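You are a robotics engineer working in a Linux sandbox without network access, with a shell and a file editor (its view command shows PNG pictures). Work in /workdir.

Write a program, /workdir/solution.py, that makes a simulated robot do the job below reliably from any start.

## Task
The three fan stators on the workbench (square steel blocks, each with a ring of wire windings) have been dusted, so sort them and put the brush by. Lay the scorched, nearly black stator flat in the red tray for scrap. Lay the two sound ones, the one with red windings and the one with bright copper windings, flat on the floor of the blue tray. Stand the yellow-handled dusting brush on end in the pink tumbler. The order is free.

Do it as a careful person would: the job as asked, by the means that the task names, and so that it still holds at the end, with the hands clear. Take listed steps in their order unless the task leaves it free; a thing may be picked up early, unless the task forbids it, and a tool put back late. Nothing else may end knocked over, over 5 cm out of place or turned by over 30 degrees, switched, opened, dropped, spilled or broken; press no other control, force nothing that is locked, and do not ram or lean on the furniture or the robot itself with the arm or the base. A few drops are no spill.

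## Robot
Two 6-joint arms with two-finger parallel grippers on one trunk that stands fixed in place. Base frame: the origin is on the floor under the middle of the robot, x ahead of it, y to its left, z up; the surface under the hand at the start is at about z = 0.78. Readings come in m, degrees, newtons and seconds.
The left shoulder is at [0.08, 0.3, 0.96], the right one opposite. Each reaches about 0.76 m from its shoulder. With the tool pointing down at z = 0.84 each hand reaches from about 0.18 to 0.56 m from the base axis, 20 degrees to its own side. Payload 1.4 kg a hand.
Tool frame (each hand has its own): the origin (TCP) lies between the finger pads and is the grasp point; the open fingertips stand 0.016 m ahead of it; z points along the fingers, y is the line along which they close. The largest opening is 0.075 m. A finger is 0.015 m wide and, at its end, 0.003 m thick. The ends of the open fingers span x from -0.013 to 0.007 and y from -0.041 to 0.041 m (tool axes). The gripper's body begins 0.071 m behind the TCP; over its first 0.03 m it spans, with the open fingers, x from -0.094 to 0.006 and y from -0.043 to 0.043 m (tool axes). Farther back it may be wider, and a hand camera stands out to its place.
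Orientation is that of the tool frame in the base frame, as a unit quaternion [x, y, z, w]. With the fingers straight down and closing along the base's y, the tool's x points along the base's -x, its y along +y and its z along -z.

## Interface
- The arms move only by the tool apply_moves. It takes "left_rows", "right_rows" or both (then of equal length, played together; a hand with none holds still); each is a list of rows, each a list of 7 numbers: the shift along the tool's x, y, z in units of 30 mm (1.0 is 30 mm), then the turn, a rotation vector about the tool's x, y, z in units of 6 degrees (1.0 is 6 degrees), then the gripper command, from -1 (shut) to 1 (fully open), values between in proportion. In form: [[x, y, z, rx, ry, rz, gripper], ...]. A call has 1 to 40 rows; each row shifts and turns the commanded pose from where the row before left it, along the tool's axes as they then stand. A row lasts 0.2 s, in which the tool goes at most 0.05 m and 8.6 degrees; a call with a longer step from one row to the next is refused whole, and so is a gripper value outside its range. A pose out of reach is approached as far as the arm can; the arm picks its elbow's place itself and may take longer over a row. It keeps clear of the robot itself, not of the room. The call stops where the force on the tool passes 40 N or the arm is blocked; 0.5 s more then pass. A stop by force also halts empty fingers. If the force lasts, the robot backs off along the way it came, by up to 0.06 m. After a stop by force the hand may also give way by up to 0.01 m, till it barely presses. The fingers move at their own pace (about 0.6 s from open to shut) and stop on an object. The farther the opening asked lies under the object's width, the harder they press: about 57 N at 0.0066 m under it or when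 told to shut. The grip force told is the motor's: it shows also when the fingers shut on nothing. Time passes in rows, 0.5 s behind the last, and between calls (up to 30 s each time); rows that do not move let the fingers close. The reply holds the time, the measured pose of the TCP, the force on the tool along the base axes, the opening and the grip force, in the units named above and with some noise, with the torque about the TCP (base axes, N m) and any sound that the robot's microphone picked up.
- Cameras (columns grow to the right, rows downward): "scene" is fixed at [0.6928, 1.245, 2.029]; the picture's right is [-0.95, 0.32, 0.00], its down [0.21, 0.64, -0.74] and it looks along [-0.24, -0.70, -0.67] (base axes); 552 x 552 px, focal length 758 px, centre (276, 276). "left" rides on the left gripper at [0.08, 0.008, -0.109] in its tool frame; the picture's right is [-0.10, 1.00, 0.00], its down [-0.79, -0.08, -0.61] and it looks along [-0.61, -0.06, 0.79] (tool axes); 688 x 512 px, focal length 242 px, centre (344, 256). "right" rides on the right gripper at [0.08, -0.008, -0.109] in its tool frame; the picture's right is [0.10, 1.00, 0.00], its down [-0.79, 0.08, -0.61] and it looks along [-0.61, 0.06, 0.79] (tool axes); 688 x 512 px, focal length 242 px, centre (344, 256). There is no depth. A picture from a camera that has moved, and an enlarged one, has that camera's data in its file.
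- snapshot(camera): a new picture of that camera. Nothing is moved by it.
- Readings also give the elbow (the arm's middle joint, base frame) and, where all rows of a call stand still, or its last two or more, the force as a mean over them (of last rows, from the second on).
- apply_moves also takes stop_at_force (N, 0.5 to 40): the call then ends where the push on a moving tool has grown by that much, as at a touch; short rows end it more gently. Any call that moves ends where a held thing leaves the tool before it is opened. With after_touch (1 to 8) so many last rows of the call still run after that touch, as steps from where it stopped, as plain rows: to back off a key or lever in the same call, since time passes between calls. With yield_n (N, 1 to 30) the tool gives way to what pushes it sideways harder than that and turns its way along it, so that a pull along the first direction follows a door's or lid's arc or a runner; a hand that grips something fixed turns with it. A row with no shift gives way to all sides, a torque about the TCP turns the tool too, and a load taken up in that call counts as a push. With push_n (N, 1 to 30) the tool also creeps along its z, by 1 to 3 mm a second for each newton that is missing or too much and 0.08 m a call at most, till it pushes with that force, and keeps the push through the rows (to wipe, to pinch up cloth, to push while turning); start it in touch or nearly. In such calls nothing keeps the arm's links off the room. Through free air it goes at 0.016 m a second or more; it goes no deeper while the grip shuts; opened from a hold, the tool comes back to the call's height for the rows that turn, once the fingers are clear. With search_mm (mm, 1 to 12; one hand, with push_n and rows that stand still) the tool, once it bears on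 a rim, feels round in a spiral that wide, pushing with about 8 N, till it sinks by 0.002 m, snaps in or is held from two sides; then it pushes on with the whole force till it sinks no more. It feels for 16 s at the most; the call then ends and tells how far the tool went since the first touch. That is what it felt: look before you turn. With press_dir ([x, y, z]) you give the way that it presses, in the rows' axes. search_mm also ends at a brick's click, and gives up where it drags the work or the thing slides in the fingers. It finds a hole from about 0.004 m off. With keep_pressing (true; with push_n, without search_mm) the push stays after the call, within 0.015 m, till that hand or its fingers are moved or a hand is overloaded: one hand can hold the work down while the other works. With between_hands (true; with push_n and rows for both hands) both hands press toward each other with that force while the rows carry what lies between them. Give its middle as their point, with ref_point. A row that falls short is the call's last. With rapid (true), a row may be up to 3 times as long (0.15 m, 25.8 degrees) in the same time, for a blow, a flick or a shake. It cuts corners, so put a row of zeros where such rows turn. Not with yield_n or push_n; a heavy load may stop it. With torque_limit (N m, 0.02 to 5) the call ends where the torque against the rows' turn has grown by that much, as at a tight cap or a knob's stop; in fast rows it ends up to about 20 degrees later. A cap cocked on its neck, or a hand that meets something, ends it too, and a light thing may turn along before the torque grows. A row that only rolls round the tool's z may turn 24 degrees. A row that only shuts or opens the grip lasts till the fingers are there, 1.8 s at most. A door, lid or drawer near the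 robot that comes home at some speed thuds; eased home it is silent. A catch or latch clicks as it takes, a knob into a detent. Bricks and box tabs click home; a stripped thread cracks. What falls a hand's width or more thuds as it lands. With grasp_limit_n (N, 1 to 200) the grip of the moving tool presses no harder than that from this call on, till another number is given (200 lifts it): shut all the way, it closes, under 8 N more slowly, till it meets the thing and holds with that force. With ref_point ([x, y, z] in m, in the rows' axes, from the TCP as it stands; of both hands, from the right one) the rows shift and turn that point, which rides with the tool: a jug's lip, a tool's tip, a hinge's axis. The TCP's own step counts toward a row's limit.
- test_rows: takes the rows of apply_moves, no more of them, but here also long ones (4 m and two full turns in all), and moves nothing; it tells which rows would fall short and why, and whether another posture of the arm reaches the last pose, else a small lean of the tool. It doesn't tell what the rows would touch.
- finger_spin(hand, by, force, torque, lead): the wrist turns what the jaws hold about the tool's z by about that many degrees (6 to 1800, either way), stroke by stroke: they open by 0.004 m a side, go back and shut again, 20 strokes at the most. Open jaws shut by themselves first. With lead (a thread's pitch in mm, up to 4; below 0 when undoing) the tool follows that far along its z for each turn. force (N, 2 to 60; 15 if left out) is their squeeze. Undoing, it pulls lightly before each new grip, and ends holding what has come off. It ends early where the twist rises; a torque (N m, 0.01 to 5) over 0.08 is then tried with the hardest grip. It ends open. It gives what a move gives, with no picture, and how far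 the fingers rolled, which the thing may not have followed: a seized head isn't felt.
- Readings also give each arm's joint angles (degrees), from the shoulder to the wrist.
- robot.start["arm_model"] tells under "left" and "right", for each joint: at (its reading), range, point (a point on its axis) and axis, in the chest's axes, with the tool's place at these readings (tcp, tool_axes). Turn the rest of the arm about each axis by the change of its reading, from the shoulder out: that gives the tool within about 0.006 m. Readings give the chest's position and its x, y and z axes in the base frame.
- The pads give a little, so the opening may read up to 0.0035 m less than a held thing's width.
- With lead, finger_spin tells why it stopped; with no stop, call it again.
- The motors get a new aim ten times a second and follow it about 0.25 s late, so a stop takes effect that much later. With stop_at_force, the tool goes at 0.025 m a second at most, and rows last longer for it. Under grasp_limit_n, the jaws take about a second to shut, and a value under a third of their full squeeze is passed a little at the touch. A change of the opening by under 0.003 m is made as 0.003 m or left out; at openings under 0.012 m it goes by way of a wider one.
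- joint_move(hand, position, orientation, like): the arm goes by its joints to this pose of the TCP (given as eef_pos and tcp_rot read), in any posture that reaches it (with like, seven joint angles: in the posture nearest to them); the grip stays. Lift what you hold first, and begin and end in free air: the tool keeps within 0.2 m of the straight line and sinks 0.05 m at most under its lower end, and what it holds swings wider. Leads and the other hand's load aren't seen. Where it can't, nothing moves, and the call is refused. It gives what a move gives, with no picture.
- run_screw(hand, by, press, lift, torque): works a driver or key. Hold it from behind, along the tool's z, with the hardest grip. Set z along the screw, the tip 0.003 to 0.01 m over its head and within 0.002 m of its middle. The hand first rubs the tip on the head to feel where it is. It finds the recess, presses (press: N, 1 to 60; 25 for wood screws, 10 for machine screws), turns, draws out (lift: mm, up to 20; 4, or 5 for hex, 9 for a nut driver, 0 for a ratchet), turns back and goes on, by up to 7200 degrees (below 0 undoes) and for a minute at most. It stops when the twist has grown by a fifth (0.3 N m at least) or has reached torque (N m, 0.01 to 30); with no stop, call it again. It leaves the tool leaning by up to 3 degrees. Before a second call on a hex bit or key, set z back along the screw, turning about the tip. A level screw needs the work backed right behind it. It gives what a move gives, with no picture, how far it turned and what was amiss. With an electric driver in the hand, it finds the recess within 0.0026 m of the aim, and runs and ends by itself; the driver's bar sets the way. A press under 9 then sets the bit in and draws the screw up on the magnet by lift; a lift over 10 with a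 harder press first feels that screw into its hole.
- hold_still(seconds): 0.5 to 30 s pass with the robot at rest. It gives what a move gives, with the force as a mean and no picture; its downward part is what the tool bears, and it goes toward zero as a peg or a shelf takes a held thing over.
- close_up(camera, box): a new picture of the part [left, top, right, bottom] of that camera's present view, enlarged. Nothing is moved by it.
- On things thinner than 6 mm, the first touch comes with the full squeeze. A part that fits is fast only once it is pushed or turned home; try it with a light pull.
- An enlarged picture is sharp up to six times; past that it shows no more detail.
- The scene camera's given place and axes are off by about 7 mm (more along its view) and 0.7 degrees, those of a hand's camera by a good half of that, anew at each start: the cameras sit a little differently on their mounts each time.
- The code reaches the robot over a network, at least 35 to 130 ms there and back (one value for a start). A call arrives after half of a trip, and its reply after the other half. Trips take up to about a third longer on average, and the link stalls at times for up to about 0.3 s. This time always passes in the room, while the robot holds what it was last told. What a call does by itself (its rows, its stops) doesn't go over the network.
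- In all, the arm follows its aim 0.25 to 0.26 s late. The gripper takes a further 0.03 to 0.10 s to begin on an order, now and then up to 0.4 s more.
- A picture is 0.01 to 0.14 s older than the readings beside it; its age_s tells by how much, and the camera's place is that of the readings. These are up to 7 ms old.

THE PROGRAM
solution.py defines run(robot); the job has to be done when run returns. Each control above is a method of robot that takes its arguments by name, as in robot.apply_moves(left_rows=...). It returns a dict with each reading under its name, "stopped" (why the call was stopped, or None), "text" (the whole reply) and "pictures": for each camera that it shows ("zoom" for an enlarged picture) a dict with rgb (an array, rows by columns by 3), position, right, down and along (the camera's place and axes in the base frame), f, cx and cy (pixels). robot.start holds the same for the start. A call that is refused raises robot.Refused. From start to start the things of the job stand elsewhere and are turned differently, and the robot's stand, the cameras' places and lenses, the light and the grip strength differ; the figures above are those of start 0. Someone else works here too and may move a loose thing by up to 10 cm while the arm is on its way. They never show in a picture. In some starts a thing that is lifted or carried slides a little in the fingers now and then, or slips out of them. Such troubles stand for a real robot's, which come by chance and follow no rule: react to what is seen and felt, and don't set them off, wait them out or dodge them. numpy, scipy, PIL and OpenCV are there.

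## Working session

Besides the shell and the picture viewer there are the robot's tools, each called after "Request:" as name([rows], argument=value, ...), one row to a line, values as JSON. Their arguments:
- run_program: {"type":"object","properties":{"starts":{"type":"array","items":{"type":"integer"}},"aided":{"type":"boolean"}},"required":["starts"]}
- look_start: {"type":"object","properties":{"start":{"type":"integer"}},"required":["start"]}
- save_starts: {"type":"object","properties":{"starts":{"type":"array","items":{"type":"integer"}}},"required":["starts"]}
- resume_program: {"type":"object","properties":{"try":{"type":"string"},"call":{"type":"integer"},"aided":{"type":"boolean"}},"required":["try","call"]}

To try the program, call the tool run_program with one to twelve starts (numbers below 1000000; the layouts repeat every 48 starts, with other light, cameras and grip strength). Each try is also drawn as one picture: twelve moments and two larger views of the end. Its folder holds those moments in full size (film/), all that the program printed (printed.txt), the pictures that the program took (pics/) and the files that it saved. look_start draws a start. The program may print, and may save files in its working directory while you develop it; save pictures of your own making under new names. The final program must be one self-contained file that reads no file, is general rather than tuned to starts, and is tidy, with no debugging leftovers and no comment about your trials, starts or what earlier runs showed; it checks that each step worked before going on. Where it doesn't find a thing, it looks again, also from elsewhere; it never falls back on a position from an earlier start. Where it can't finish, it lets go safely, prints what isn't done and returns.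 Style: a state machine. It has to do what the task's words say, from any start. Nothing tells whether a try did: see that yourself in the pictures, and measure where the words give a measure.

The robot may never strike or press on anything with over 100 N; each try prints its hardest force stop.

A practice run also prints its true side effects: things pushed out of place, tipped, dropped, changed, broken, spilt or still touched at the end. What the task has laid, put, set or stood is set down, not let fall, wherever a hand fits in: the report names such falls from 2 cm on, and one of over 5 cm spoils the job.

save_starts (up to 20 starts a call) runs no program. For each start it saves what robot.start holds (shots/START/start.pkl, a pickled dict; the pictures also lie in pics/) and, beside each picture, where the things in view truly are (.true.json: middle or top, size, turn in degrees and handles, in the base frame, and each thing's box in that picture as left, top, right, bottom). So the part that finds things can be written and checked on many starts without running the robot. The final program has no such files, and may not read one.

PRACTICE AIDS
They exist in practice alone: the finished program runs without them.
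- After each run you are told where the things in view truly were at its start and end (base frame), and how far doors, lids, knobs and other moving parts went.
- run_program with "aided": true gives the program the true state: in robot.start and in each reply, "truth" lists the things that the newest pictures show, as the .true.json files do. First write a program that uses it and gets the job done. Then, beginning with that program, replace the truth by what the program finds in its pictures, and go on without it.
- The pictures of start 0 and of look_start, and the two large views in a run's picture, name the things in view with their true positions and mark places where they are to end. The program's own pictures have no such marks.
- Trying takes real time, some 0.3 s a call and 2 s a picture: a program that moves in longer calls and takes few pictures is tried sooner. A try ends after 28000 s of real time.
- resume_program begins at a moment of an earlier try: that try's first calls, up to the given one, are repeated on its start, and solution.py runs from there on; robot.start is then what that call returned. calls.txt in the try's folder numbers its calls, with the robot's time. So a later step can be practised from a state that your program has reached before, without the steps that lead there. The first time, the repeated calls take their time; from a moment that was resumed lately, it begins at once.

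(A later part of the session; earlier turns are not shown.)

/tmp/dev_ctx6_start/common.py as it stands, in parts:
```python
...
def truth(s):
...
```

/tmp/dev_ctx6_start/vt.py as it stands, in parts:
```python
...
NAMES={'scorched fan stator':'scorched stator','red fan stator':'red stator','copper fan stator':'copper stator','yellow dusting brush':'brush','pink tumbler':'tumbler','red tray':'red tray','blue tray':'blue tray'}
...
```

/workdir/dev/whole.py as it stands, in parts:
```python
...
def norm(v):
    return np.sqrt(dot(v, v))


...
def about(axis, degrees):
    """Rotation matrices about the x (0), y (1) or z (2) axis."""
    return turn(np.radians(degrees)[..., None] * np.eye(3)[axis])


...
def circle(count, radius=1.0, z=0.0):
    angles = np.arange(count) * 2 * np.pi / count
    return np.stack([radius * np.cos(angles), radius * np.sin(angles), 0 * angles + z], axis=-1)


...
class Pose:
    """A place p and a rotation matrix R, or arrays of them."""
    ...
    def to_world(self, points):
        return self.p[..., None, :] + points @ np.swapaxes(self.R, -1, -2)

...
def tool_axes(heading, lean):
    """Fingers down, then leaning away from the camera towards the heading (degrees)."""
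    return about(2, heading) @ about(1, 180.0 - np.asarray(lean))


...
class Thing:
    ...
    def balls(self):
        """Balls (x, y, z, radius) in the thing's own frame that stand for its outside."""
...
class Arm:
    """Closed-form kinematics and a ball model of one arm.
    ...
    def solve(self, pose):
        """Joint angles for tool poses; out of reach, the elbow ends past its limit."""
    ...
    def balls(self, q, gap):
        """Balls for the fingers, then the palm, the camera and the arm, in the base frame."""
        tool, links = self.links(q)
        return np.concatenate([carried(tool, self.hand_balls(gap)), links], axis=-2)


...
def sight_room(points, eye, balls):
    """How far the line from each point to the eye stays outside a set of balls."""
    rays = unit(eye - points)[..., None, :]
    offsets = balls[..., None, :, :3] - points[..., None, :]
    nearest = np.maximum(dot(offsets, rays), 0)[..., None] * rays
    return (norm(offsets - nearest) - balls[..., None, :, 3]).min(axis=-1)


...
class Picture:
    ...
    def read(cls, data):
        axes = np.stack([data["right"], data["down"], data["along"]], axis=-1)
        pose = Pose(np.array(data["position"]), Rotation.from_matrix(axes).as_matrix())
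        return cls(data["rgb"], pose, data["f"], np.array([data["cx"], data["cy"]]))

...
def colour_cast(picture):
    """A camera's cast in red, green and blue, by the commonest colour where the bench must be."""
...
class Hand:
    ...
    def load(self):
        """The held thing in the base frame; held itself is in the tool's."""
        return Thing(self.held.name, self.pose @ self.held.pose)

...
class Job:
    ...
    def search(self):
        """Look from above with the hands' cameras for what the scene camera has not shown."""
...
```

```bash
cd /workdir/dev; cat p2_vision.py
```

```text
from p1_body import *
#--
# ---------------------------------------------------------------- seeing

FINEST = 2500.0  # pixels a metre; finer pictures are shrunk to this
WOOD = np.array([0.18, -0.21])  # the bench's tint: red and blue against green, as logarithms

# The feature by which each thing is spotted from afar, and the width of its patch.
LOOKS = {"stator": ("wire", 0.06), "brush": ("yellow", 0.06), "tumbler": ("shape", 0.06),
         "red tray": ("red", 0.14), "blue tray": ("blue", 0.16)}

# The brush from tail to bristles: place along it, half width and half thickness.
BRUSH_OUTLINE = np.array([
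    (-0.0795, 0.0035, 0.003), (-0.064, 0.007, 0.005), (-0.050, 0.0085, 0.005),
    (-0.036, 0.0085, 0.005), (-0.006, 0.0065, 0.005), (0.004, 0.008, 0.005),
    (0.018, 0.0125, 0.005), (0.050, 0.013, 0.005), (0.078, 0.0165, 0.005)])
BRUSH_JOINTS = np.array([-0.063, 0.019, 0.050])  # where handle, ferrule and bristles begin

# The outline of an open finger, as the hand's camera sees it.
FINGER_OUTLINE = np.array([
    (-0.0324, 0.0375, -0.0250), (-0.0035, 0.0367, 0.0114), (0.0045, 0.0384, 0.0164),
    (0.0054, 0.0396, 0.0155), (0.0001, 0.0480, -0.0057), (0.0078, 0.0572, -0.0480)])


def blur(image, sigma):
    return cv2.GaussianBlur(image, (0, 0), max(sigma, 0.3))


@dataclass
class Picture:
    rgb: np.ndarray
    pose: Pose
    focal: float
    centre: np.ndarray

    @classmethod
    def read(cls, data):
        axes = np.stack([data["right"], data["down"], data["along"]], axis=-1)
        pose = Pose(np.array(data["position"]), Rotation.from_matrix(axes).as_matrix())
        return cls(data["rgb"], pose, data["f"], np.array([data["cx"], data["cy"]]))

    @property
    def size(self):
        return np.array(self.rgb.shape[1::-1])

    def project(self, points):
        local = self.pose.to_local(points)
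        return self.centre + self.focal * local[..., :2] / np.maximum(local[..., 2:], 0.005)

    def shrunk(self, scale):
        rgb = cv2.resize(self.rgb, None, fx=scale, fy=scale, interpolation=cv2.INTER_AREA)
        return Picture(rgb, self.pose, self.focal * scale, self.centre * scale)


def light_and_tint(rgb):
    logs = np.log(blur(rgb.astype(np.float32), 0.7) + 8)
    return logs.mean(axis=2), blur(logs[..., ::2] - logs[..., 1:2], 0.8)


def colour_cast(picture):
    """A camera's cast in red, green and blue, by the commonest colour where the bench must be."""
    x, y = grid(np.arange(0.3, 0.75, 0.02), np.arange(-0.55, 0.55, 0.02))
    pixels = picture.project(np.stack([x, y, 0 * x + BENCH], axis=-1)).astype(int)
    column, row = pixels[((pixels >= 0) & (pixels < picture.size)).all(axis=-1)].T
    tints = light_and_tint(blur(picture.rgb, 1.5))[1][row, column]
    alike = norm(tints[:, None] - tints) < 0.05
    votes = alike.sum(axis=1) * np.exp(-(norm(tints - WOOD) / 0.075) ** 2)
    if votes.max(initial=0) < 3:
        return np.ones(3, np.float32)
    red, blue = np.median(tints[alike[votes.argmax()]], axis=0) - WOOD
    return np.exp([red, 0, blue], dtype=np.float32)


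def feature_maps(rgb, mm):
    """What each pixel looks like, at mm pixels a millimetre; the wood in view trims the tint."""
    light, tint = light_and_tint(rgb)
    wood = (np.abs(tint - WOOD) < 0.11).all(axis=-1)
    usual_light = np.median(light)
    if wood.mean() > 0.1:
        tint -= np.median(tint[wood], axis=0) - WOOD
        usual_light = np.median(light[wood])
    red, blue = cv2.split(tint)

    tone = np.dstack([light, 1.5 * red, 1.5 * blue])
    gx, gy = (cv2.Sobel(tone, -1, *order, scale=1 / 8) for order in ((1, 0), (0, 1)))
    xx, yy, xy = (blur(dot(a, b), 0.8) for a, b in ((gx, gx), (gy, gy), (gx, gy)))
    strength = xx + yy + 0.025 ** 2

    disc = cv2.getStructuringElement(cv2.MORPH_ELLIPSE, (2 * max(1, int(1.5 * mm)) + 1,) * 2)
    glints = np.minimum(cv2.morphologyEx(light, cv2.MORPH_TOPHAT, disc), 0.35)
    smooth = blur(light, 0.4 * mm)
    ring = np.round(3.2 * mm * circle(8)[:, :2]).astype(int)
    around = np.min([np.roll(smooth, step, axis=(0, 1)) for step in ring], axis=0)
    return {
        "edge cos": (xx - yy) / strength,
        "edge sin": 2 * xy / strength,
        "wire": ramp(blur(glints, 1.2 * mm), 0.05, 0.14) * ramp(blur(red, 1.2 * mm), 0.14, 0.28),
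        "glint": ramp(glints, 0.03, 0.15),
        "hole": ramp(around - smooth, 0.03, 0.35),
        "red": ramp(red, 0.4, 0.6) * ramp(blue + 0.5 * red, -0.1, 0.05),
        "blue": ramp(blue - red, 0.25, 0.5),
        "yellow": ramp(blue, -0.45, -0.7) * ramp(red + 0.25 * blue, 0.2, 0.08),
        "straw": ramp(red + blue, -0.12, -0.22) * ramp(red, 0.0, 0.06),
        "orange": ramp(red, 0.33, 0.48) * ramp(blue + 0.5 * red, -0.05, -0.2),
        "pink": ramp(blue, -0.17, -0.11) * ramp(red, 0.04, 0.09) * ramp(red, 0.33, 0.26),
        "grey": ramp(red - blue, 0.3, 0.15) * ramp(blue - red, 0.3, 0.15) * ramp(light, 5.1, 4.7),
        "wood": ramp(norm(tint - WOOD), 0.13, 0.08),
        "glow": light - usual_light + 1.6 * red - 1.3 * blue,
        "hue": red + blue,
    }


class View:
    """A picture made ready for finding things at about a distance from its camera.

    Solids (distance functions) and balls are what may stand in the way.
    """

    def __init__(self, picture, distance, solids=(), balls=None):
        self.picture = picture.shrunk(min(1.0, FINEST * distance / picture.focal))
        self.eye = picture.pose.p
        self.mm = self.picture.focal / distance / 1000
        self.maps = feature_maps(self.picture.rgb, self.mm)
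        self.blurred = {}
        self.solids, self.balls = solids, balls

    def map(self, name, haze):
        if (name, haze) not in self.blurred:
            self.blurred[name, haze] = blur(self.maps[name].astype(np.float32), haze * self.mm)
        return self.blurred[name, haze]

    def sample(self, name, pixels, haze):
        """A map, blurred by haze millimetres, at rows of pixels."""
        spots = (pixels - 0.5).astype(np.float32)
        return cv2.remap(self.map(name, haze), spots, None, cv2.INTER_LINEAR)

    def shows(self, points):
        pixels = self.picture.project(points)
        shown = ((pixels > 1) & (pixels < self.picture.size - 1)).all(axis=-1)
        for solid in self.solids:
            shown &= unblocked(points, self.eye, solid, last=0.15)
        if self.balls is not None:
            shown &= sight_room(points, self.eye, self.balls) > 0.004
        return shown

    def match(self, marks, poses, haze):
        """How well the picture bears out a thing's marks at each pose; 1 at the very best."""
        total = np.zeros(len(poses.p))
        for mark in marks:
            pixels = self.picture.project(poses.to_world(mark.points))
            if mark.feature == "edge":
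                ahead = self.picture.project(poses.to_world(mark.points + 0.001 * mark.along))
                u, v = np.moveaxis(ahead - pixels, -1, 0)
                values = ((v * v - u * u) * self.sample("edge cos", pixels, haze)
                          - 2 * u * v * self.sample("edge sin", pixels, haze)) / (u * u + v * v + 1e-9)
            else:
                values = self.sample(mark.feature, pixels, haze)
            total += mark.weight * values.mean(axis=-1)
        return total


@dataclass
class Mark:
    """Points of a thing at which a feature shows, or with a negative weight must not."""
    feature: str
    weight: float
    points: np.ndarray
    along: np.ndarray = None

    def where(self, keep):
        along = None if self.along is None else self.along[keep]
        return Mark(self.feature, self.weight, self.points[keep], along)


def edges(weight, lines, count):
    """An edge mark with count points on each piece of some lines of corners."""
    starts = np.concatenate([line[:-1] for line in lines])
    steps = np.concatenate([np.diff(line, axis=0) for line in lines])
    shares = (np.arange(count)[:, None, None] + 0.5) / count
    return Mark("edge", weight, (starts + shares * steps).reshape(-1, 3),
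                np.tile(unit(steps), (count, 1)))


def unblocked(points, eye, distance, first=0.003, last=0.07):
    """Which points have a ray to the eye that is free over a stretch of it."""
    steps = np.minimum(np.arange(first, last, 0.0035), norm(eye - points)[:, None])[..., None]
    return distance(points[:, None] + unit(eye - points)[:, None] * steps).min(axis=1) > 0


def stator_marks(half, eye):
    side, wire, coil = half[0], 0.0062, 0.0232
    face, crown = half[2] - 2 * wire, half[2] - wire

    def solid(p):
        radius = norm(p[..., :2])
        block = np.maximum(box_distance(p, [side - 0.001, side - 0.001, face]), 0.017 - radius)
        return np.minimum(block, np.hypot(radius - coil, np.abs(p[..., 2]) - crown) - wire) + 0.0005

    def seen(mark):
        return mark.where(unblocked(mark.points, eye, solid))

    near = np.sign(eye[2])
    windings = [circle(20, coil + wire * np.cos(a), sign * (crown + wire * np.sin(a)))
                for a in np.radians([15, 90, 165]) for sign in (1, -1)]
    halo = np.concatenate([circle(24, side + 0.005, near * z) for z in (face, crown)]
                          + [circle(8, 0.008, near * crown), circle(8, 0.016, 0)])
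    beside = halo[unblocked(halo, eye, lambda p: np.hypot(
        norm(p[..., :2]) - coil, np.abs(p[..., 2]) - crown) - wire - 0.002, first=-0.06)]
    corner, across = side - 0.0045, unit(np.cross(eye, UP))
    flanks = [corner * np.sign(way) + 0.0045 * way + np.outer([-face, face], UP)
              for way in (across, -across)]
    facing = ramp(abs(unit(eye)[2]), 0.15, 0.45)
    return [seen(Mark("wire", 0.35, np.concatenate(windings))), Mark("wire", -0.35, beside),
            seen(Mark("hole", 0.3 * facing, frame(corner, corner, near * face)[:4])),
            seen(edges(0.35, [frame(side, side, face), frame(side, side, -face)], 10)),
            edges(0.3 * (1 - facing), flanks, 6)]


def brush_marks(eye):
    facing = unit(eye * [0, 1, 1])
    across = np.cross(facing, [1, 0, 0])

    def sections(x):
        """The spine, and from there the ways to the flank and to the side that faces the eye."""
        width, depth = (np.interp(x, BRUSH_OUTLINE[:, 0], BRUSH_OUTLINE[:, i]) for i in (1, 2))
        return (np.outer(x, [1, 0, 0]), np.outer(np.hypot(width * across[1], depth * across[2]), across),
                np.outer(1 / np.hypot(facing[1] / width, facing[2] / depth), facing))

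    def face(first, last, count):
        middle, side, front = sections(np.linspace(first, last, count))
        return np.concatenate([middle + 0.8 * front + share * side for share in (-0.6, 0, 0.6)])

    spine, flank, _ = sections(np.linspace(BRUSH_OUTLINE[0, 0], BRUSH_OUTLINE[-1, 0], 33))
    outside = [spine + sign * (flank + 0.004 * across) for sign in (-1, 1)]
    joints = [middle + front + np.outer([-0.6, 0.6], side)
              for middle, side, front in zip(*sections(BRUSH_JOINTS))]
    handle, ferrule, bristles = BRUSH_JOINTS
    tail = face(handle - 0.012, handle - 0.002, 3)
    return [Mark("yellow", 0.3, face(handle + 0.002, ferrule, 16)),
            Mark("yellow", 0.2, face(bristles - 0.012, bristles - 0.001, 5)),
            Mark("yellow", -0.25, face(bristles + 0.001, bristles + 0.012, 5)),
            Mark("yellow", -0.45, np.concatenate(outside)),
            Mark("orange", 0.1, tail), Mark("yellow", -0.05, tail),
            edges(0.3, [spine + flank, spine - flank], 1), edges(0.15, joints, 7)]


def tumbler_marks(half, eye):
    rim = circle(36, half[0] - 0.001, half[2])
    foot = circle(36, half[0] - 0.006, 0.001 - half[2])
    across = unit(np.cross(eye, UP))
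    sides = [np.stack([sign * half[0] * across + half * UP,
                       sign * (half[0] - 0.005) * across - half * UP]) for sign in (-1, 1)]
    mouth = np.concatenate([circle(16, share * half[0], half[2]) for share in (0.4, 0.8)])
    halo = circle(36, half[0] + 0.006, half[2])
    base = edges(0.05, [np.concatenate([foot, foot[:1]])], 1)
    return [Mark("pink", 0.3, mouth), Mark("pink", -0.2, halo[halo[:, :2] @ eye[:2] < 0]),
            Mark("glint", 0.2, rim), edges(0.25, [np.concatenate([rim, rim[:1]])], 1),
            edges(0.2, sides, 12), base.where(base.points[:, :2] @ eye[:2] > 0)]


def tray_marks(name, eye):
    tray = Thing(name, ORIGIN)
    x, y, z = tray.half

    def loops(grown):
        return [frame(x + grown, y + grown, z), frame(x + grown, y + grown, -z)]

    def walls(points):
        return tray.distance(points) + 0.0005

    halo = edges(0, loops(0.006), 8).points
    outline = edges(0.4, loops(0) + [frame(x - TRAY_WALL, y - TRAY_WALL, TRAY_FLOOR - z)], 8)
    colour = name.split()[0]
    return [Mark(colour, 0.6, edges(0, loops(-0.005) + loops(-0.035), 6).points),
            Mark(colour, -0.6, halo[unblocked(halo, eye, lambda p: walls(p) - 0.003, -0.12, 0.12)]),
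            outline.where(unblocked(outline.points, eye, walls, last=0.12))]


def marks_in(view, thing):
    """The marks of a thing that a view can show; one mostly hidden counts for less."""
    eye = thing.pose.to_local(view.eye)
    if thing.kind == "stator":
        marks = stator_marks(thing.half, eye)
    elif thing.kind == "tumbler":
        marks = tumbler_marks(thing.half, eye)
    else:
        marks = brush_marks(eye) if thing.kind == "brush" else tray_marks(thing.name, eye)
    shown = []
    for mark in marks:
        if mark.feature == "edge" and thing.kind != "brush":
            mark = mark.where(np.abs(dot(mark.along, unit(eye - mark.points))) < 0.93)
        keep = view.shows(thing.pose.to_world(mark.points))
        if keep.any() and mark.weight:
            share = min(1.0, 2.5 * keep.mean())
            shown.append(replace(mark.where(keep), weight=mark.weight * share))
    return shown


@dataclass
class Doubt:
    """How far a guess may be off: sideways at most, and as a rule in place (m) and turn (degrees)."""
    reach: float
    side: float
    height: float
    tilt: float
    spin: float


def fit(view, guesses, doubt, axes=np.eye(3)):
    """The thing that best explains the view, and its match; the doubt holds along the given axes."""
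    tilt, spin = np.radians([doubt.tilt, doubt.spin])
    likely = np.array([doubt.side, doubt.side, doubt.height, tilt, tilt, spin])
    spread = np.minimum(likely, [0.004, 0.004, 0.008, 0.12, 0.12, 0.12])
    steps = np.arange(-int(doubt.reach / 0.006), int(doubt.reach / 0.006) + 1) * 0.006
    shifts = np.stack(grid(steps, steps, *[[0.0]] * 4), axis=-1)

    def changed(guess, changes):
        along_base = np.concatenate([changes[..., :3] @ axes.T, changes[..., 3:] @ axes.T], axis=-1)
        return Thing(guess.name, moved(guess.pose, along_base))

    def improve(guess, change, haze, narrowing):
        marks = marks_in(view, changed(guess, change))

        def worth(changes):
            oddness = np.log1p((changes / (2 * likely + 1e-9)) ** 2).sum(axis=-1)
            return view.match(marks, changed(guess, changes).pose, haze) - 0.02 * oddness

        if narrowing is None:
            values = worth(shifts)
            return values.max(), guess, shifts[values.argmax()]
        change, value = maximise(worth, change, spread * narrowing, 8)
        return value, guess, change

    found = [(0, guess, np.zeros(6)) for guess in guesses]
    for haze, narrowing, keep in ((4.0, None, 7), (1.5, 1.0, 2), (0.5, 0.4, 1), (0.3, 0.15, 1)):
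        found = [improve(guess, change, haze, narrowing) for _, guess, change in found]
        found = sorted(found, key=lambda result: -result[0])[:keep]
    thing = changed(*found[0][1:])
    return thing, view.match(marks_in(view, thing), thing.pose[None], 0.5)[0]


def plate_marks(eye):
    x, y, z = PLATE_HALF
    outline = edges(1.0, [frame(x, y, z) + PLATE_MIDDLE, frame(x, y, -z) + PLATE_MIDDLE], 30)
    return [outline.where(unblocked(outline.points, eye, trunk_distance))]


def finger_marks(tool, gap):
    finger = FINGER_OUTLINE + [0, (gap - FULL_GAP) / 2, 0]
    flesh = finger[[1, 4]].mean(axis=0) + np.outer(np.linspace(0, 0.8, 8),
                                                   finger[[0, 5]].mean(axis=0) - finger[1])
    sides = ([1, -1, 1], [1, 1, 1])
    return [edges(1.0, [tool.to_world(finger * side) for side in sides], 10),
            Mark("grey", 0.3, tool.to_world(np.concatenate([flesh * side for side in sides])))]


def mount_error(picture, marks, shift, degrees):
    """How a camera really sits in its stated axes, judged by marks on the robot, and the match."""
    view = View(picture, norm(marks[0].points.mean(axis=0) - picture.pose.p))
    marks = [mark.where(view.shows(mark.points)) for mark in marks]
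    if not all(len(mark.points) for mark in marks):
        return ORIGIN, 0.0
    likely = np.repeat([shift, np.radians(degrees)], 3)

    def worth(changes, pixels):
        seeming = picture.pose @ moved(ORIGIN, changes).inverse() @ picture.pose.inverse()
        return view.match(marks, seeming, pixels / view.mm) - 0.003 * norm(changes / likely) ** 2

    change, match = np.zeros(6), 0.0
    for pixels, widening in ((3.0, 1.5), (1.0, 0.5), (0.4, 0.2)):
        change, match = maximise(lambda c: worth(c, pixels), change, likely * widening, 6, 300)
    return moved(ORIGIN, change), match


def spots(view, name, count, decoy=None):
    """The places over the bench that look most like a thing from afar, best first.

    A decoy is a tray whose walls look alike and are left out.
    """
    feature, width = LOOKS["stator" if name in STATORS else name]
    x, y = np.meshgrid(np.arange(-0.15, 0.9, 0.01), np.arange(-0.7, 0.7, 0.01))
    points = np.stack([x, y, 0 * x + BENCH + 0.9 * SIZES[name][2]], axis=-1)
    if feature == "shape":
        models = Thing(name, Pose(points.reshape(-1, 3), np.eye(3))).resting(BENCH)
        marks = tumbler_marks(models.half, view.eye - [0.5, 0, BENCH])
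        peaks = view.match(marks, models.pose, 2.5).reshape(x.shape)
    else:
        look = view.sample(feature, view.picture.project(points), 4.0)
        if decoy:
            look *= unblocked(points.reshape(-1, 3), view.eye, lambda p: decoy.distance(p) - 0.012,
                              -0.06, 0.02).reshape(x.shape)
        peaks = blur(look, width / 0.04) - blur(look, width / 0.015)
    peaks[box_distance(points - PLATE_MIDDLE, PLATE_HALF[:2]) < 0] = 0
    found = []
    while len(found) < count and peaks.max() > 0.02:
        found.append(points.reshape(-1, 3)[peaks.argmax()])
        peaks[norm(points - found[-1]) < 0.8 * width] = 0
    return found


def winding_colour(view, stator):
    """How brightly a stator's windings glow beside the bench, and how red they are."""
    windings = stator_marks(stator.half, stator.pose.to_local(view.eye))[0]
    points = stator.pose.to_world(windings.points)
    pixels = view.picture.project(points[view.shows(points) | ~view.shows(points).any()])[None]
    return np.array([np.median(view.sample(name, pixels, 1.0)) for name in ("glow", "hue")])
```

```bash
cd /workdir/runs/028_start256; head -8 trace.txt | cut -c1-200; cd /workdir/dev; python3 - <<'E'
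import cv2,numpy as np,json,glob
import whole as W
d='/workdir/runs/028_start256/pics/'
fs=sorted(glob.glob(d+'*scene.png'))[:2];ims=[]
for f in fs:
    im=cv2.imread(f);j=json.load(open(f[:-4]+'.json'));ims.append(im);print(f,{k:j[k] for k in j if k in('position','f','along')})
    j['rgb']=im[...,::-1];print(W.colour_cast(W.Picture.read(j)))
cv2.imwrite('/workdir/view/a.png',np.hstack(ims))
E
```

```text
  0   0.0 START
  4  10.1 SURVEY
  5  10.1   cal scene 0.45
 16  10.1   found scene redtr[-9,53]
 16  10.1 SEARCH
 18  18.9   cal left 1.1
 28  18.9   found left tumtu[0,-1] blutr[0,4] redst[2,-2] copst[-1,6] brubr[7,1]
 31  31.7   cal right 1.01
/workdir/runs/028_start256/pics/000_scene.png {'position': [-0.1176, -0.5346, 1.528], 'along': [0.5047, 0.5929, -0.6275], 'f': 589.1}
[1.0859643 1.        0.9617681]
/workdir/runs/028_start256/pics/006_scene.png {'position': [-0.1176, -0.5346, 1.528], 'along': [0.5047, 0.5929, -0.6275], 'f': 589.1}
[1.084274   1.         0.96316004]
```

View /workdir/view/a.png

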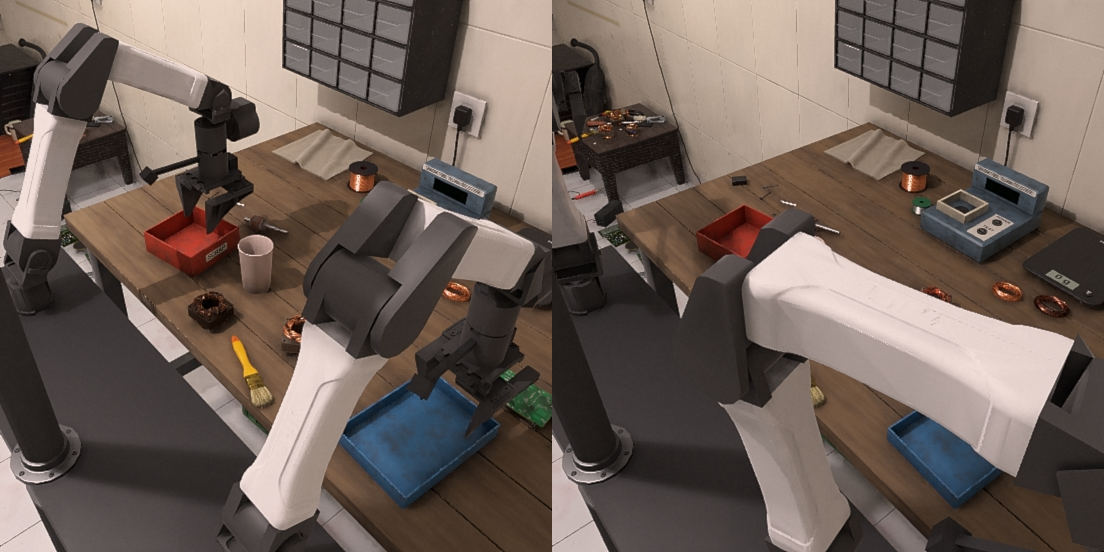

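```bash
cd /workdir/dev; cat common.py vt.py | head -60; python3 - <<'E'
import json,glob,numpy as np,re
P={}
for f in glob.glob('/workdir/shots/*/pics/*scene.json')+glob.glob('/workdir/runs/*/pics/000_scene.json'):
    s=int(re.search(r'(?:shots/|start)(\d+)',f).group(1));j=json.load(open(f));P[s]=(j['position'],j['f'])
print(len(P))
for s in sorted(P,key=lambda s:P[s][0][0]):
    if P[s][0][0]<0.3: print(s,s%48,np.round(P[s][0],2).tolist(),round(P[s][1]),end=' | ')
E
```

```text
import pickle, json, numpy as np, cv2
def load(s):
    d=pickle.load(open(f'/workdir/shots/{s}/start.pkl','rb'))
    return d
def truth(s):
    out={}
    lst=[]
    for c in ('scene','left','right'):
        t=json.load(open(f'/workdir/shots/{s}/pics/000_{c}.true.json'))
        for th in t['things']:
            key=(th['name'],tuple(th.get('centre',th.get('top'))))
            if key not in out:
                out[key]=th; th['cam']=c
    return list(out.values())
import pickle,glob,time,sys
from p5_plan import *
NAMES={'scorched fan stator':'scorched stator','red fan stator':'red stator','copper fan stator':'copper stator','yellow dusting brush':'brush','pink tumbler':'tumbler','red tray':'red tray','blue tray':'blue tray'}
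def logs(pat='../runs/00[78]*'):
    for r in sorted(glob.glob(pat)):
        try: yield r.split('/')[-1],pickle.load(open(r+'/log.pkl','rb'))
        except FileNotFoundError: pass
def as_thing(t): return Thing(NAMES[t['name']],Pose(np.array(t['centre'],float),about(2,float(t['yaw']))))
def yaw(th): return np.degrees(np.arctan2(th.pose.R[1,0],th.pose.R[0,0]))
def tilt(th): return np.degrees(np.arccos(np.clip(abs(th.pose.R[2,2]),-1,1)))
def draw(view,th=None,marks=None,w=320,text=''):
    pic=view.picture;k=w/max(pic.size);im=cv2.resize(pic.rgb,None,fx=k,fy=k,interpolation=cv2.INTER_AREA)
    for m in (marks or marks_in(view,th)) if th else ():
        for u,v in pic.project(th.pose.to_world(m.points))*k:
            if abs(u)<1e4 and abs(v)<1e4 and m.weight>0: cv2.circle(im,(int(u*8-4),int(v*8-4)),24 if m.feature=='hole' else 5,(0,255,0) if m.feature in('edge','hole') else (0,255,255),1 if m.feature=='hole' else -1,cv2.LINE_AA,3)
    c=np.zeros((w,w,3),np.uint8);c[:im.shape[0],:im.shape[1]]=im[:w,:w];cv2.putText(c,text,(2,12),0,.42,(0,0,0),3);cv2.putText(c,text,(2,12),0,.42,(255,255,255));return c
def save(ims,cols,path='/workdir/view/a.png'):
    ims=list(ims)
    while len(ims)%cols: ims.append(ims[0]*0)
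    cv2.imwrite(path,np.vstack([np.hstack(ims[i:i+cols]) for i in range(0,len(ims),cols)])[...,::-1])
def view_of(e,**k):
    pic=Picture(cv2.imdecode(e['rgb'],1),Pose(*e['pose']),e['f'],e['c'])
    return View(pic,norm(pic.pose.p-e['p']),**k)
def mm(v): return str((np.asarray(v)*1000).round().astype(int).tolist()).replace(' ','')
def c6(c): return mm(c[:3])+str(np.degrees(c[3:]).round().astype(int).tolist()).replace(' ','')
160
256 16 [-0.12, -0.53, 1.53] 589 | 211 19 [0.08, 0.44, 1.74] 625 | 230 38 [0.13, 0.67, 1.97] 758 | 201 9 [0.15, 0.51, 1.76] 526 | 
```

Request:
save_starts(starts=[700001,700052,700103,700154,700205,700256,700307,700358,700409,700460,700511,700562,700613,700664,700715,700766,700817,700868,700919,700970])

```text
shots/700001: start.pkl, pics/000_scene.true.json, pics/000_right.true.json, pics/000_left.true.json
shots/700052: start.pkl, pics/000_scene.true.json, pics/000_right.true.json, pics/000_left.true.json
shots/700103: start.pkl, pics/000_scene.true.json, pics/000_right.true.json, pics/000_left.true.json
shots/700154: start.pkl, pics/000_scene.true.json, pics/000_right.true.json, pics/000_left.true.json
shots/700205: start.pkl, pics/000_scene.true.json, pics/000_right.true.json, pics/000_left.true.json
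shots/700256: start.pkl, pics/000_scene.true.json, pics/000_right.true.json, pics/000_left.true.json
shots/700307: start.pkl, pics/000_scene.true.json, pics/000_right.true.json, pics/000_left.true.json
shots/700358: start.pkl, pics/000_scene.true.json, pics/000_right.true.json, pics/000_left.true.json
shots/700409: start.pkl, pics/000_scene.true.json, pics/000_right.true.json, pics/000_left.true.json
shots/700460: start.pkl, pics/000_scene.true.json, pics/000_right.true.json, pics/000_left.true.json
shots/700511: start.pkl, pics/000_scene.true.json, pics/000_right.true.json, pics/000_left.true.json
shots/700562: start.pkl, pics/000_scene.true.json, pics/000_right.true.json, pics/000_left.true.json
shots/700613: start.pkl, pics/000_scene.true.json, pics/000_right.true.json, pics/000_left.true.json
shots/700664: start.pkl, pics/000_scene.true.json, pics/000_right.true.json, pics/000_left.true.json
shots/700715: start.pkl, pics/000_scene.true.json, pics/000_right.true.json, pics/000_left.true.json
shots/700766: start.pkl, pics/000_scene.true.json, pics/000_right.true.json, pics/000_left.true.json
shots/700817: start.pkl, pics/000_scene.true.json, pics/000_right.true.json, pics/000_left.true.json
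shots/700868: start.pkl, pics/000_scene.true.json, pics/000_right.true.json, pics/000_left.true.json
shots/700919: start.pkl, pics/000_scene.true.json, pics/000_right.true.json, pics/000_left.true.json
shots/700970: start.pkl, pics/000_scene.true.json, pics/000_right.true.json, pics/000_left.true.json
```

Request:
save_starts(starts=[2000,2001,2002,2003,2004,2005,2006,2007,2008,2009,2010,2011,2012,2013,2014,2015,2016,2017,2018,2019])

```text
shots/2000: start.pkl, pics/000_scene.true.json, pics/000_right.true.json, pics/000_left.true.json
shots/2001: start.pkl, pics/000_scene.true.json, pics/000_right.true.json, pics/000_left.true.json
shots/2002: start.pkl, pics/000_scene.true.json, pics/000_right.true.json, pics/000_left.true.json
shots/2003: start.pkl, pics/000_scene.true.json, pics/000_right.true.json, pics/000_left.true.json
shots/2004: start.pkl, pics/000_scene.true.json, pics/000_right.true.json, pics/000_left.true.json
shots/2005: start.pkl, pics/000_scene.true.json, pics/000_right.true.json, pics/000_left.true.json
shots/2006: start.pkl, pics/000_scene.true.json, pics/000_right.true.json, pics/000_left.true.json
shots/2007: start.pkl, pics/000_scene.true.json, pics/000_right.true.json, pics/000_left.true.json
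shots/2008: start.pkl, pics/000_scene.true.json, pics/000_right.true.json, pics/000_left.true.json
shots/2009: start.pkl, pics/000_scene.true.json, pics/000_right.true.json, pics/000_left.true.json
shots/2010: start.pkl, pics/000_scene.true.json, pics/000_right.true.json, pics/000_left.true.json
shots/2011: start.pkl, pics/000_scene.true.json, pics/000_right.true.json, pics/000_left.true.json
shots/2012: start.pkl, pics/000_scene.true.json, pics/000_right.true.json, pics/000_left.true.json
shots/2013: start.pkl, pics/000_scene.true.json, pics/000_right.true.json, pics/000_left.true.json
shots/2014: start.pkl, pics/000_scene.true.json, pics/000_right.true.json, pics/000_left.true.json
shots/2015: start.pkl, pics/000_scene.true.json, pics/000_right.true.json, pics/000_left.true.json
shots/2016: start.pkl, pics/000_scene.true.json, pics/000_right.true.json, pics/000_left.true.json
shots/2017: start.pkl, pics/000_scene.true.json, pics/000_right.true.json, pics/000_left.true.json
shots/2018: start.pkl, pics/000_scene.true.json, pics/000_right.true.json, pics/000_left.true.json
shots/2019: start.pkl, pics/000_scene.true.json, pics/000_right.true.json, pics/000_left.true.json
```

Request:
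save_starts(starts=[2020,2021,2022,2023,2024,2025,2026,2027,2028,2029,2030,2031,2032,2033,2034,2035,2036,2037,2038,2039])

```text
shots/2020: start.pkl, pics/000_scene.true.json, pics/000_right.true.json, pics/000_left.true.json
shots/2021: start.pkl, pics/000_scene.true.json, pics/000_right.true.json, pics/000_left.true.json
shots/2022: start.pkl, pics/000_scene.true.json, pics/000_right.true.json, pics/000_left.true.json
shots/2023: start.pkl, pics/000_scene.true.json, pics/000_right.true.json, pics/000_left.true.json
shots/2024: start.pkl, pics/000_scene.true.json, pics/000_right.true.json, pics/000_left.true.json
shots/2025: start.pkl, pics/000_scene.true.json, pics/000_right.true.json, pics/000_left.true.json
shots/2026: start.pkl, pics/000_scene.true.json, pics/000_right.true.json, pics/000_left.true.json
shots/2027: start.pkl, pics/000_scene.true.json, pics/000_right.true.json, pics/000_left.true.json
shots/2028: start.pkl, pics/000_scene.true.json, pics/000_right.true.json, pics/000_left.true.json
shots/2029: start.pkl, pics/000_scene.true.json, pics/000_right.true.json, pics/000_left.true.json
shots/2030: start.pkl, pics/000_scene.true.json, pics/000_right.true.json, pics/000_left.true.json
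shots/2031: start.pkl, pics/000_scene.true.json, pics/000_right.true.json, pics/000_left.true.json
shots/2032: start.pkl, pics/000_scene.true.json, pics/000_right.true.json, pics/000_left.true.json
shots/2033: start.pkl, pics/000_scene.true.json, pics/000_right.true.json, pics/000_left.true.json
shots/2034: start.pkl, pics/000_scene.true.json, pics/000_right.true.json, pics/000_left.true.json
shots/2035: start.pkl, pics/000_scene.true.json, pics/000_right.true.json, pics/000_left.true.json
shots/2036: start.pkl, pics/000_scene.true.json, pics/000_right.true.json, pics/000_left.true.json
shots/2037: start.pkl, pics/000_scene.true.json, pics/000_right.true.json, pics/000_left.true.json
shots/2038: start.pkl, pics/000_scene.true.json, pics/000_right.true.json, pics/000_left.true.json
shots/2039: start.pkl, pics/000_scene.true.json, pics/000_right.true.json, pics/000_left.true.json
```

Request:
save_starts(starts=[2040,2041,2042,2043,2044,2045,2046,2047,2048,2049,2050,2051,2052,2053,2054,2055,2056,2057,2058,2059])

```text
shots/2040: start.pkl, pics/000_scene.true.json, pics/000_right.true.json, pics/000_left.true.json
shots/2041: start.pkl, pics/000_scene.true.json, pics/000_right.true.json, pics/000_left.true.json
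shots/2042: start.pkl, pics/000_scene.true.json, pics/000_right.true.json, pics/000_left.true.json
shots/2043: start.pkl, pics/000_scene.true.json, pics/000_right.true.json, pics/000_left.true.json
shots/2044: start.pkl, pics/000_scene.true.json, pics/000_right.true.json, pics/000_left.true.json
shots/2045: start.pkl, pics/000_scene.true.json, pics/000_right.true.json, pics/000_left.true.json
shots/2046: start.pkl, pics/000_scene.true.json, pics/000_right.true.json, pics/000_left.true.json
shots/2047: start.pkl, pics/000_scene.true.json, pics/000_right.true.json, pics/000_left.true.json
shots/2048: start.pkl, pics/000_scene.true.json, pics/000_right.true.json, pics/000_left.true.json
shots/2049: start.pkl, pics/000_scene.true.json, pics/000_right.true.json, pics/000_left.true.json
shots/2050: start.pkl, pics/000_scene.true.json, pics/000_right.true.json, pics/000_left.true.json
shots/2051: start.pkl, pics/000_scene.true.json, pics/000_right.true.json, pics/000_left.true.json
shots/2052: start.pkl, pics/000_scene.true.json, pics/000_right.true.json, pics/000_left.true.json
shots/2053: start.pkl, pics/000_scene.true.json, pics/000_right.true.json, pics/000_left.true.json
shots/2054: start.pkl, pics/000_scene.true.json, pics/000_right.true.json, pics/000_left.true.json
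shots/2055: start.pkl, pics/000_scene.true.json, pics/000_right.true.json, pics/000_left.true.json
shots/2056: start.pkl, pics/000_scene.true.json, pics/000_right.true.json, pics/000_left.true.json
shots/2057: start.pkl, pics/000_scene.true.json, pics/000_right.true.json, pics/000_left.true.json
shots/2058: start.pkl, pics/000_scene.true.json, pics/000_right.true.json, pics/000_left.true.json
shots/2059: start.pkl, pics/000_scene.true.json, pics/000_right.true.json, pics/000_left.true.json
```

```bash
cd /workdir/dev; cat > t54.py <<'E'
"""how much do parked arms hide, over all saved starts"""
from vt import *
from common import *
import whole as W, os
rows=[]
arms=[W.Arm(1),W.Arm(-1)]
def pose(arm,heading,out,z,lean):
    heading*=arm.side
    return W.Pose(arm.base+about(2,heading)@[out,0,z],W.tool_axes(heading,lean))
for s in sorted(int(x) for x in os.listdir('/workdir/shots')):
    j=json.load(open(f'/workdir/shots/{s}/pics/000_scene.json'));eye=np.array(j['position'])
    T=[W.Thing(NAMES[t['name']],W.Pose(np.array(t['centre'],float),about(2,float(t['yaw'])))) for t in truth(s) if t['name'] in NAMES and 'centre' in t]
    pts=np.concatenate([t.pose.to_world(circle(8)*t.half) for t in T]);o=[]
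    for arm in arms:
        o.append([int((W.sight_room(pts,eye,arm.balls(arm.solve(pose(arm,h,0.26,0.08,25.0)),0.075))<0.01).sum()) for h in (70,105,140,35)])
    rows.append((s,eye,j['f']))
    if o[0][0] or o[1][0]: print(s,s%48,np.round(eye,2),len(pts),o)
E_=np.array([r[1] for r in rows]);print(len(rows));d=E_-[0.45,0,0.78];az=np.degrees(np.arctan2(d[:,1],d[:,0]))
print('az',np.histogram(np.abs(az),np.arange(0,181,15))[0]);print('dist',np.percentile(norm(d),[0,5,50,95,100]).round(2),'elev',np.percentile(np.degrees(np.arcsin(d[:,2]/norm(d))),[0,5,50,95,100]).round())
print([(r[0],r[0]%48,np.round(r[1],2).tolist()) for r,a in zip(rows,az) if abs(a)>105])
E
python3 t54.py
```

```text
256 16 [-0.12 -0.53  1.53] 56 [[0, 0, 0, 0], [44, 40, 32, 41]]
188
az [ 5 13 35 76 41  8  4  2  3  1  0  0]
dist [0.92 0.97 1.06 1.43 1.83] elev [35. 41. 53. 63. 73.]
[(201, 9, [0.15, 0.51, 1.76]), (211, 19, [0.08, 0.44, 1.74]), (230, 38, [0.13, 0.67, 1.97]), (256, 16, [-0.12, -0.53, 1.53]), (2018, 2, [0.06, 0.49, 1.64]), (2035, 19, [0.28, 0.47, 1.76])]
```

```bash
cd /workdir/runs/028_start259; awk '$1>=150 && $1<=176' trace.txt | cut -c1-170; python3 - <<'E'
import pickle,numpy as np
for f in pickle.load(open('forces.pkl','rb')):
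    if 152<=f[0]<=166: print(f[0],f[1],np.round(f[2]),np.round(f[3]))
print()
for f in pickle.load(open('../028_start250/forces.pkl','rb')):
    if 104<=f[0]<=135 or 178<=f[0]<=200 or 222<=f[0]<=241: print(f[0],f[1],np.round(f[2]),np.round(f[3]))
E
```

```text
150 162.5   fit red stator 0.75 d [0,0,0]
150 162.5   fit red stator 0.75 d [0,0,-2]
150 162.5   fit red stator 0.75 d [-3,0,-3]
150 162.5   fit red stator 0.75 d [-3,0,-4]
150 162.5   load True [0,0,0][0,0,0] gap 0.0597 tr [1,-1,1]
151 166.9 AIM
153 167.9   fit red stator 0.74 d [-1,0,-5]
153 167.9   fit red stator 0.76 d [-1,-1,-6]
153 167.9   fit red stator 0.77 d [-1,3,-6]
153 167.9   fit red stator 0.78 d [-1,2,-6]
153 167.9   load True [0,0,0][0,0,0] gap 0.0597 tr [0,2,1]
154 167.9   fit blue tray 0.82 d [1,0,0]
155 167.9   fit blue tray 0.94 d [-3,4,-5]
155 167.9   sight blue tray True err [3,-3,5][-1,0,0]
156 167.9   fit red stator 0.73 d [0,4,-2]
156 167.9   sight_brush True err [3,-1,2][-1,0,0] vs truth [3,1,3]
157 169.8   settle True [-2,1,-4][1,1,1] trim [6,-5,6][-1,-2,-1]
157 169.8 SET_DOWN
158 171.1   settle True [-1,3,-4][1,1,1] trim [6,-5,6][-1,-2,-1]
163 176.2   touch 3 trim -18
163 176.2 RELEASE z [3] true [-2,-6,1]
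164 177.0   STOP stopped in row 1 (right hand): the force on the tool passed its limit at 40 N (the readings are from
164 177.0 RECOVER
165 178.8 SURVEY
175 181.5   found scene tumtu[0,0] redtr[0,0] blutr[0,-2] scost[1,0] copst[1,0] redst[-1,-2] brubr[0,0]
175 181.5 SEARCH
175 181.5 CHOOSE
175 181.5   move brush right cost 0.4 lean -10 grip [39,0,12]  to tumbler
175 181.5 APPROACH
152 aim [-4.  1. -3.] [-17.   1.   0. 131.  42. 104.  70.]
157 aim [ 1.  1. -1.] [-18.   1.   0. 132.  42. 104.  70.]
158 set_down [ 0.  1. -1.] [-18.   5.   0. 135.  34. 104.  70.]
159 set_down [-0.  0.  2.] [-18.   7.   0. 138.  29. 104.  70.]
160 set_down [-3. -1.  9.] [-18.   8.   0. 137.  30. 104.  69.]
161 set_down [-4. -1. 11.] [-18.   8.   0. 137.  29. 104.  69.]
162 set_down [-4.  0. 16.] [-18.   9.   0. 137.  29. 104.  69.]
163 set_down [-2.  1. 22.] [-18.   9.   0. 137.  29. 104.  69.]
164 release [-0. -1.  0.] [-18.  10.   0. 138.  27. 105.  69.]
165 recover [ 1.  0. -3.] [-17.   1.   0. 132.  42. 105.  69.]
166 survey [ 0.  2. -4.] [-70. -15.   0. 106.  64.  90.   0.]

104 aim [ 1. -4. -4.] [-94. -17.   0. 144.  39.  92.  12.]
105 aim [ 1. -3. -5.] [-94. -17.   0. 144.  39.  92.  12.]
106 aim [ 1. -3. -4.] [-94. -17.   0. 144.  39.  92.  12.]
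107 aim [ 2. -3. -4.] [-94. -17.   0. 144.  39.  92.  12.]
108 aim [ 1. -3. -4.] [-94. -17.   0. 144.  39.  92.  12.]
113 aim [ 1.  4. -5.] [-102.  -10.    0.  136.   43.   89.    1.]
114 aim [-2.  0. -5.] [-101.  -10.    0.  136.   44.   90.    1.]
115 aim [-0.  1. -5.] [-101.  -10.    0.  136.   44.   90.    1.]
116 aim [-0. -3. -5.] [-101.  -11.    0.  136.   44.   90.    1.]
117 aim [-0. -3. -4.] [-101.  -11.    0.  136.   44.   90.    1.]
118 aim [-1. -3. -3.] [-101.  -11.    0.  136.   44.   90.    1.]
120 carry [ 1. -2. -3.] [-95. -17.   0. 137.  50.  98.  38.]
121 aim [ 0.  2. -4.] [-95. -16.   0. 137.  50.  98.  39.]
122 aim [-0.  4. -7.] [-95. -16.   0. 137.  50.  98.  39.]
123 aim [ 2. -1. -6.] [-95. -16.   0. 137.  49.  98.  39.]
124 aim [-0. -2. -4.] [-95. -16.   0. 137.  49.  98.  39.]
125 aim [ 0. -2. -4.] [-95. -16.   0. 137.  49.  98.  39.]
130 aim [ 1. -3. -2.] [-97. -16.   0. 137.  47. 100.  32.]
131 aim [ 2. -3. -4.] [-97. -16.   0. 137.  47. 100.  32.]
132 aim [ 0. -2. -4.] [-97. -16.   0. 137.  47. 100.  32.]
133 aim [ 0. -2. -4.] [-97. -16.   0. 137.  47. 100.  32.]
134 aim [ 0. -3. -5.] [-97. -16.   0. 137.  48. 100.  32.]
135 aim [ 0. -2. -4.] [-97. -16.   0. 137.  48. 100.  32.]
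179 carry [-4.  1. -6.] [-20.  11.   0.  97.  58.  85. -23.]
180 aim [-4.  3. -6.] [-21.  14.   0.  94.  59.  84. -24.]
181 aim [ 6. -0. -2.] [-22.  14.   0.  94.  59.  84. -24.]
182 aim [ 4. -1. -3.] [-22.  14.   0.  94.  59.  84. -24.]
183 aim [ 4. -1. -3.] [-22.  14.   0.  94.  59.  84. -24.]
184 aim [ 4. -2. -4.] [-22.  13.   0.  95.  58.  84. -24.]
185 set_down [ 0. -1. -3.] [-21.  14.   0. 104.  47.  84. -24.]
186 set_down [-5.  2. -5.] [-22.  15.   0. 104.  48.  84. -24.]
187 set_down [-2.  1. -6.] [-22.  15.   0. 104.  48.  84. -24.]
188 set_down [-2.  1. -5.] [-22.  15.   0. 104.  48.  84. -24.]
189 set_down [-5.  2. -5.] [-22.  15.   0. 104.  48.  84. -24.]
190 set_down [-2.  2. -4.] [-22.  15.   0. 104.  48.  84. -24.]
191 set_down [ 3. -2. -2.] [-22.  17.   0. 105.  44.  84. -24.]
192 set_down [-4.  2. -4.] [-22.  17.   0. 105.  41.  80. -25.]
193 set_down [-0.  0. -4.] [-22.  18.   0. 105.  40.  80. -25.]
194 set_down [-1. -0. -2.] [-22.  18.   0. 106.  38.  80. -25.]
195 set_down [ 0.  1. -2.] [-22.  19.   0. 107.  37.  80. -25.]
196 set_down [ 0. -0. -3.] [-22.  20.   0. 107.  36.  80. -25.]
197 set_down [ 0. -0. -2.] [-21.  20.   0. 108.  35.  80. -25.]
198 set_down [ 1. -1. -3.] [-21.  21.   0. 108.  33.  80. -25.]
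199 release [-1.  0. -2.] [-21.  21.   0. 108.  33.  79. -25.]
200 release [ 0. -1.  0.] [-22.  14.   0.  81.  61.  74. -27.]
222 grasp [-1. -1.  2.] [-13.  30.   0. 108.  25.  89. -15.]
223 lift [ 1.  1. -7.] [-13.  26.   0. 103.  38.  89. -15.]
224 lift [-0. -0. -5.] [-13.  25.   0. 103.  35.  89. -15.]
226 carry [ 1. -4. -6.] [-92. -18.   0. 143.  41.  90.  11.]
227 aim [ 1. -4. -4.] [-92. -18.   0. 143.  41.  90.  11.]
228 aim [ 0. -3. -5.] [-92. -18.   0. 143.  41.  90.  12.]
229 aim [-0. -2. -4.] [-92. -18.   0. 143.  41.  90.  12.]
230 aim [ 0. -3. -4.] [-92. -18.   0. 143.  41.  90.  12.]
231 aim [ 0. -3. -4.] [-92. -18.   0. 143.  41.  90.  12.]
236 aim [ 0. -3. -4.] [-92. -18.   0. 143.  41.  90.  12.]
237 aim [ 0. -2. -5.] [-92. -18.   0. 143.  41.  90.  12.]
238 aim [-0. -2. -4.] [-92. -18.   0. 143.  41.  90.  12.]
239 aim [-0. -2. -4.] [-92. -18.   0. 143.  41.  90.  12.]
240 aim [ 1.  3. -6.] [-92. -17.   0. 143.  42.  90.  12.]
241 aim [ 1.  5. -6.] [-92. -17.   0. 143.  42.  90.  12.]
```

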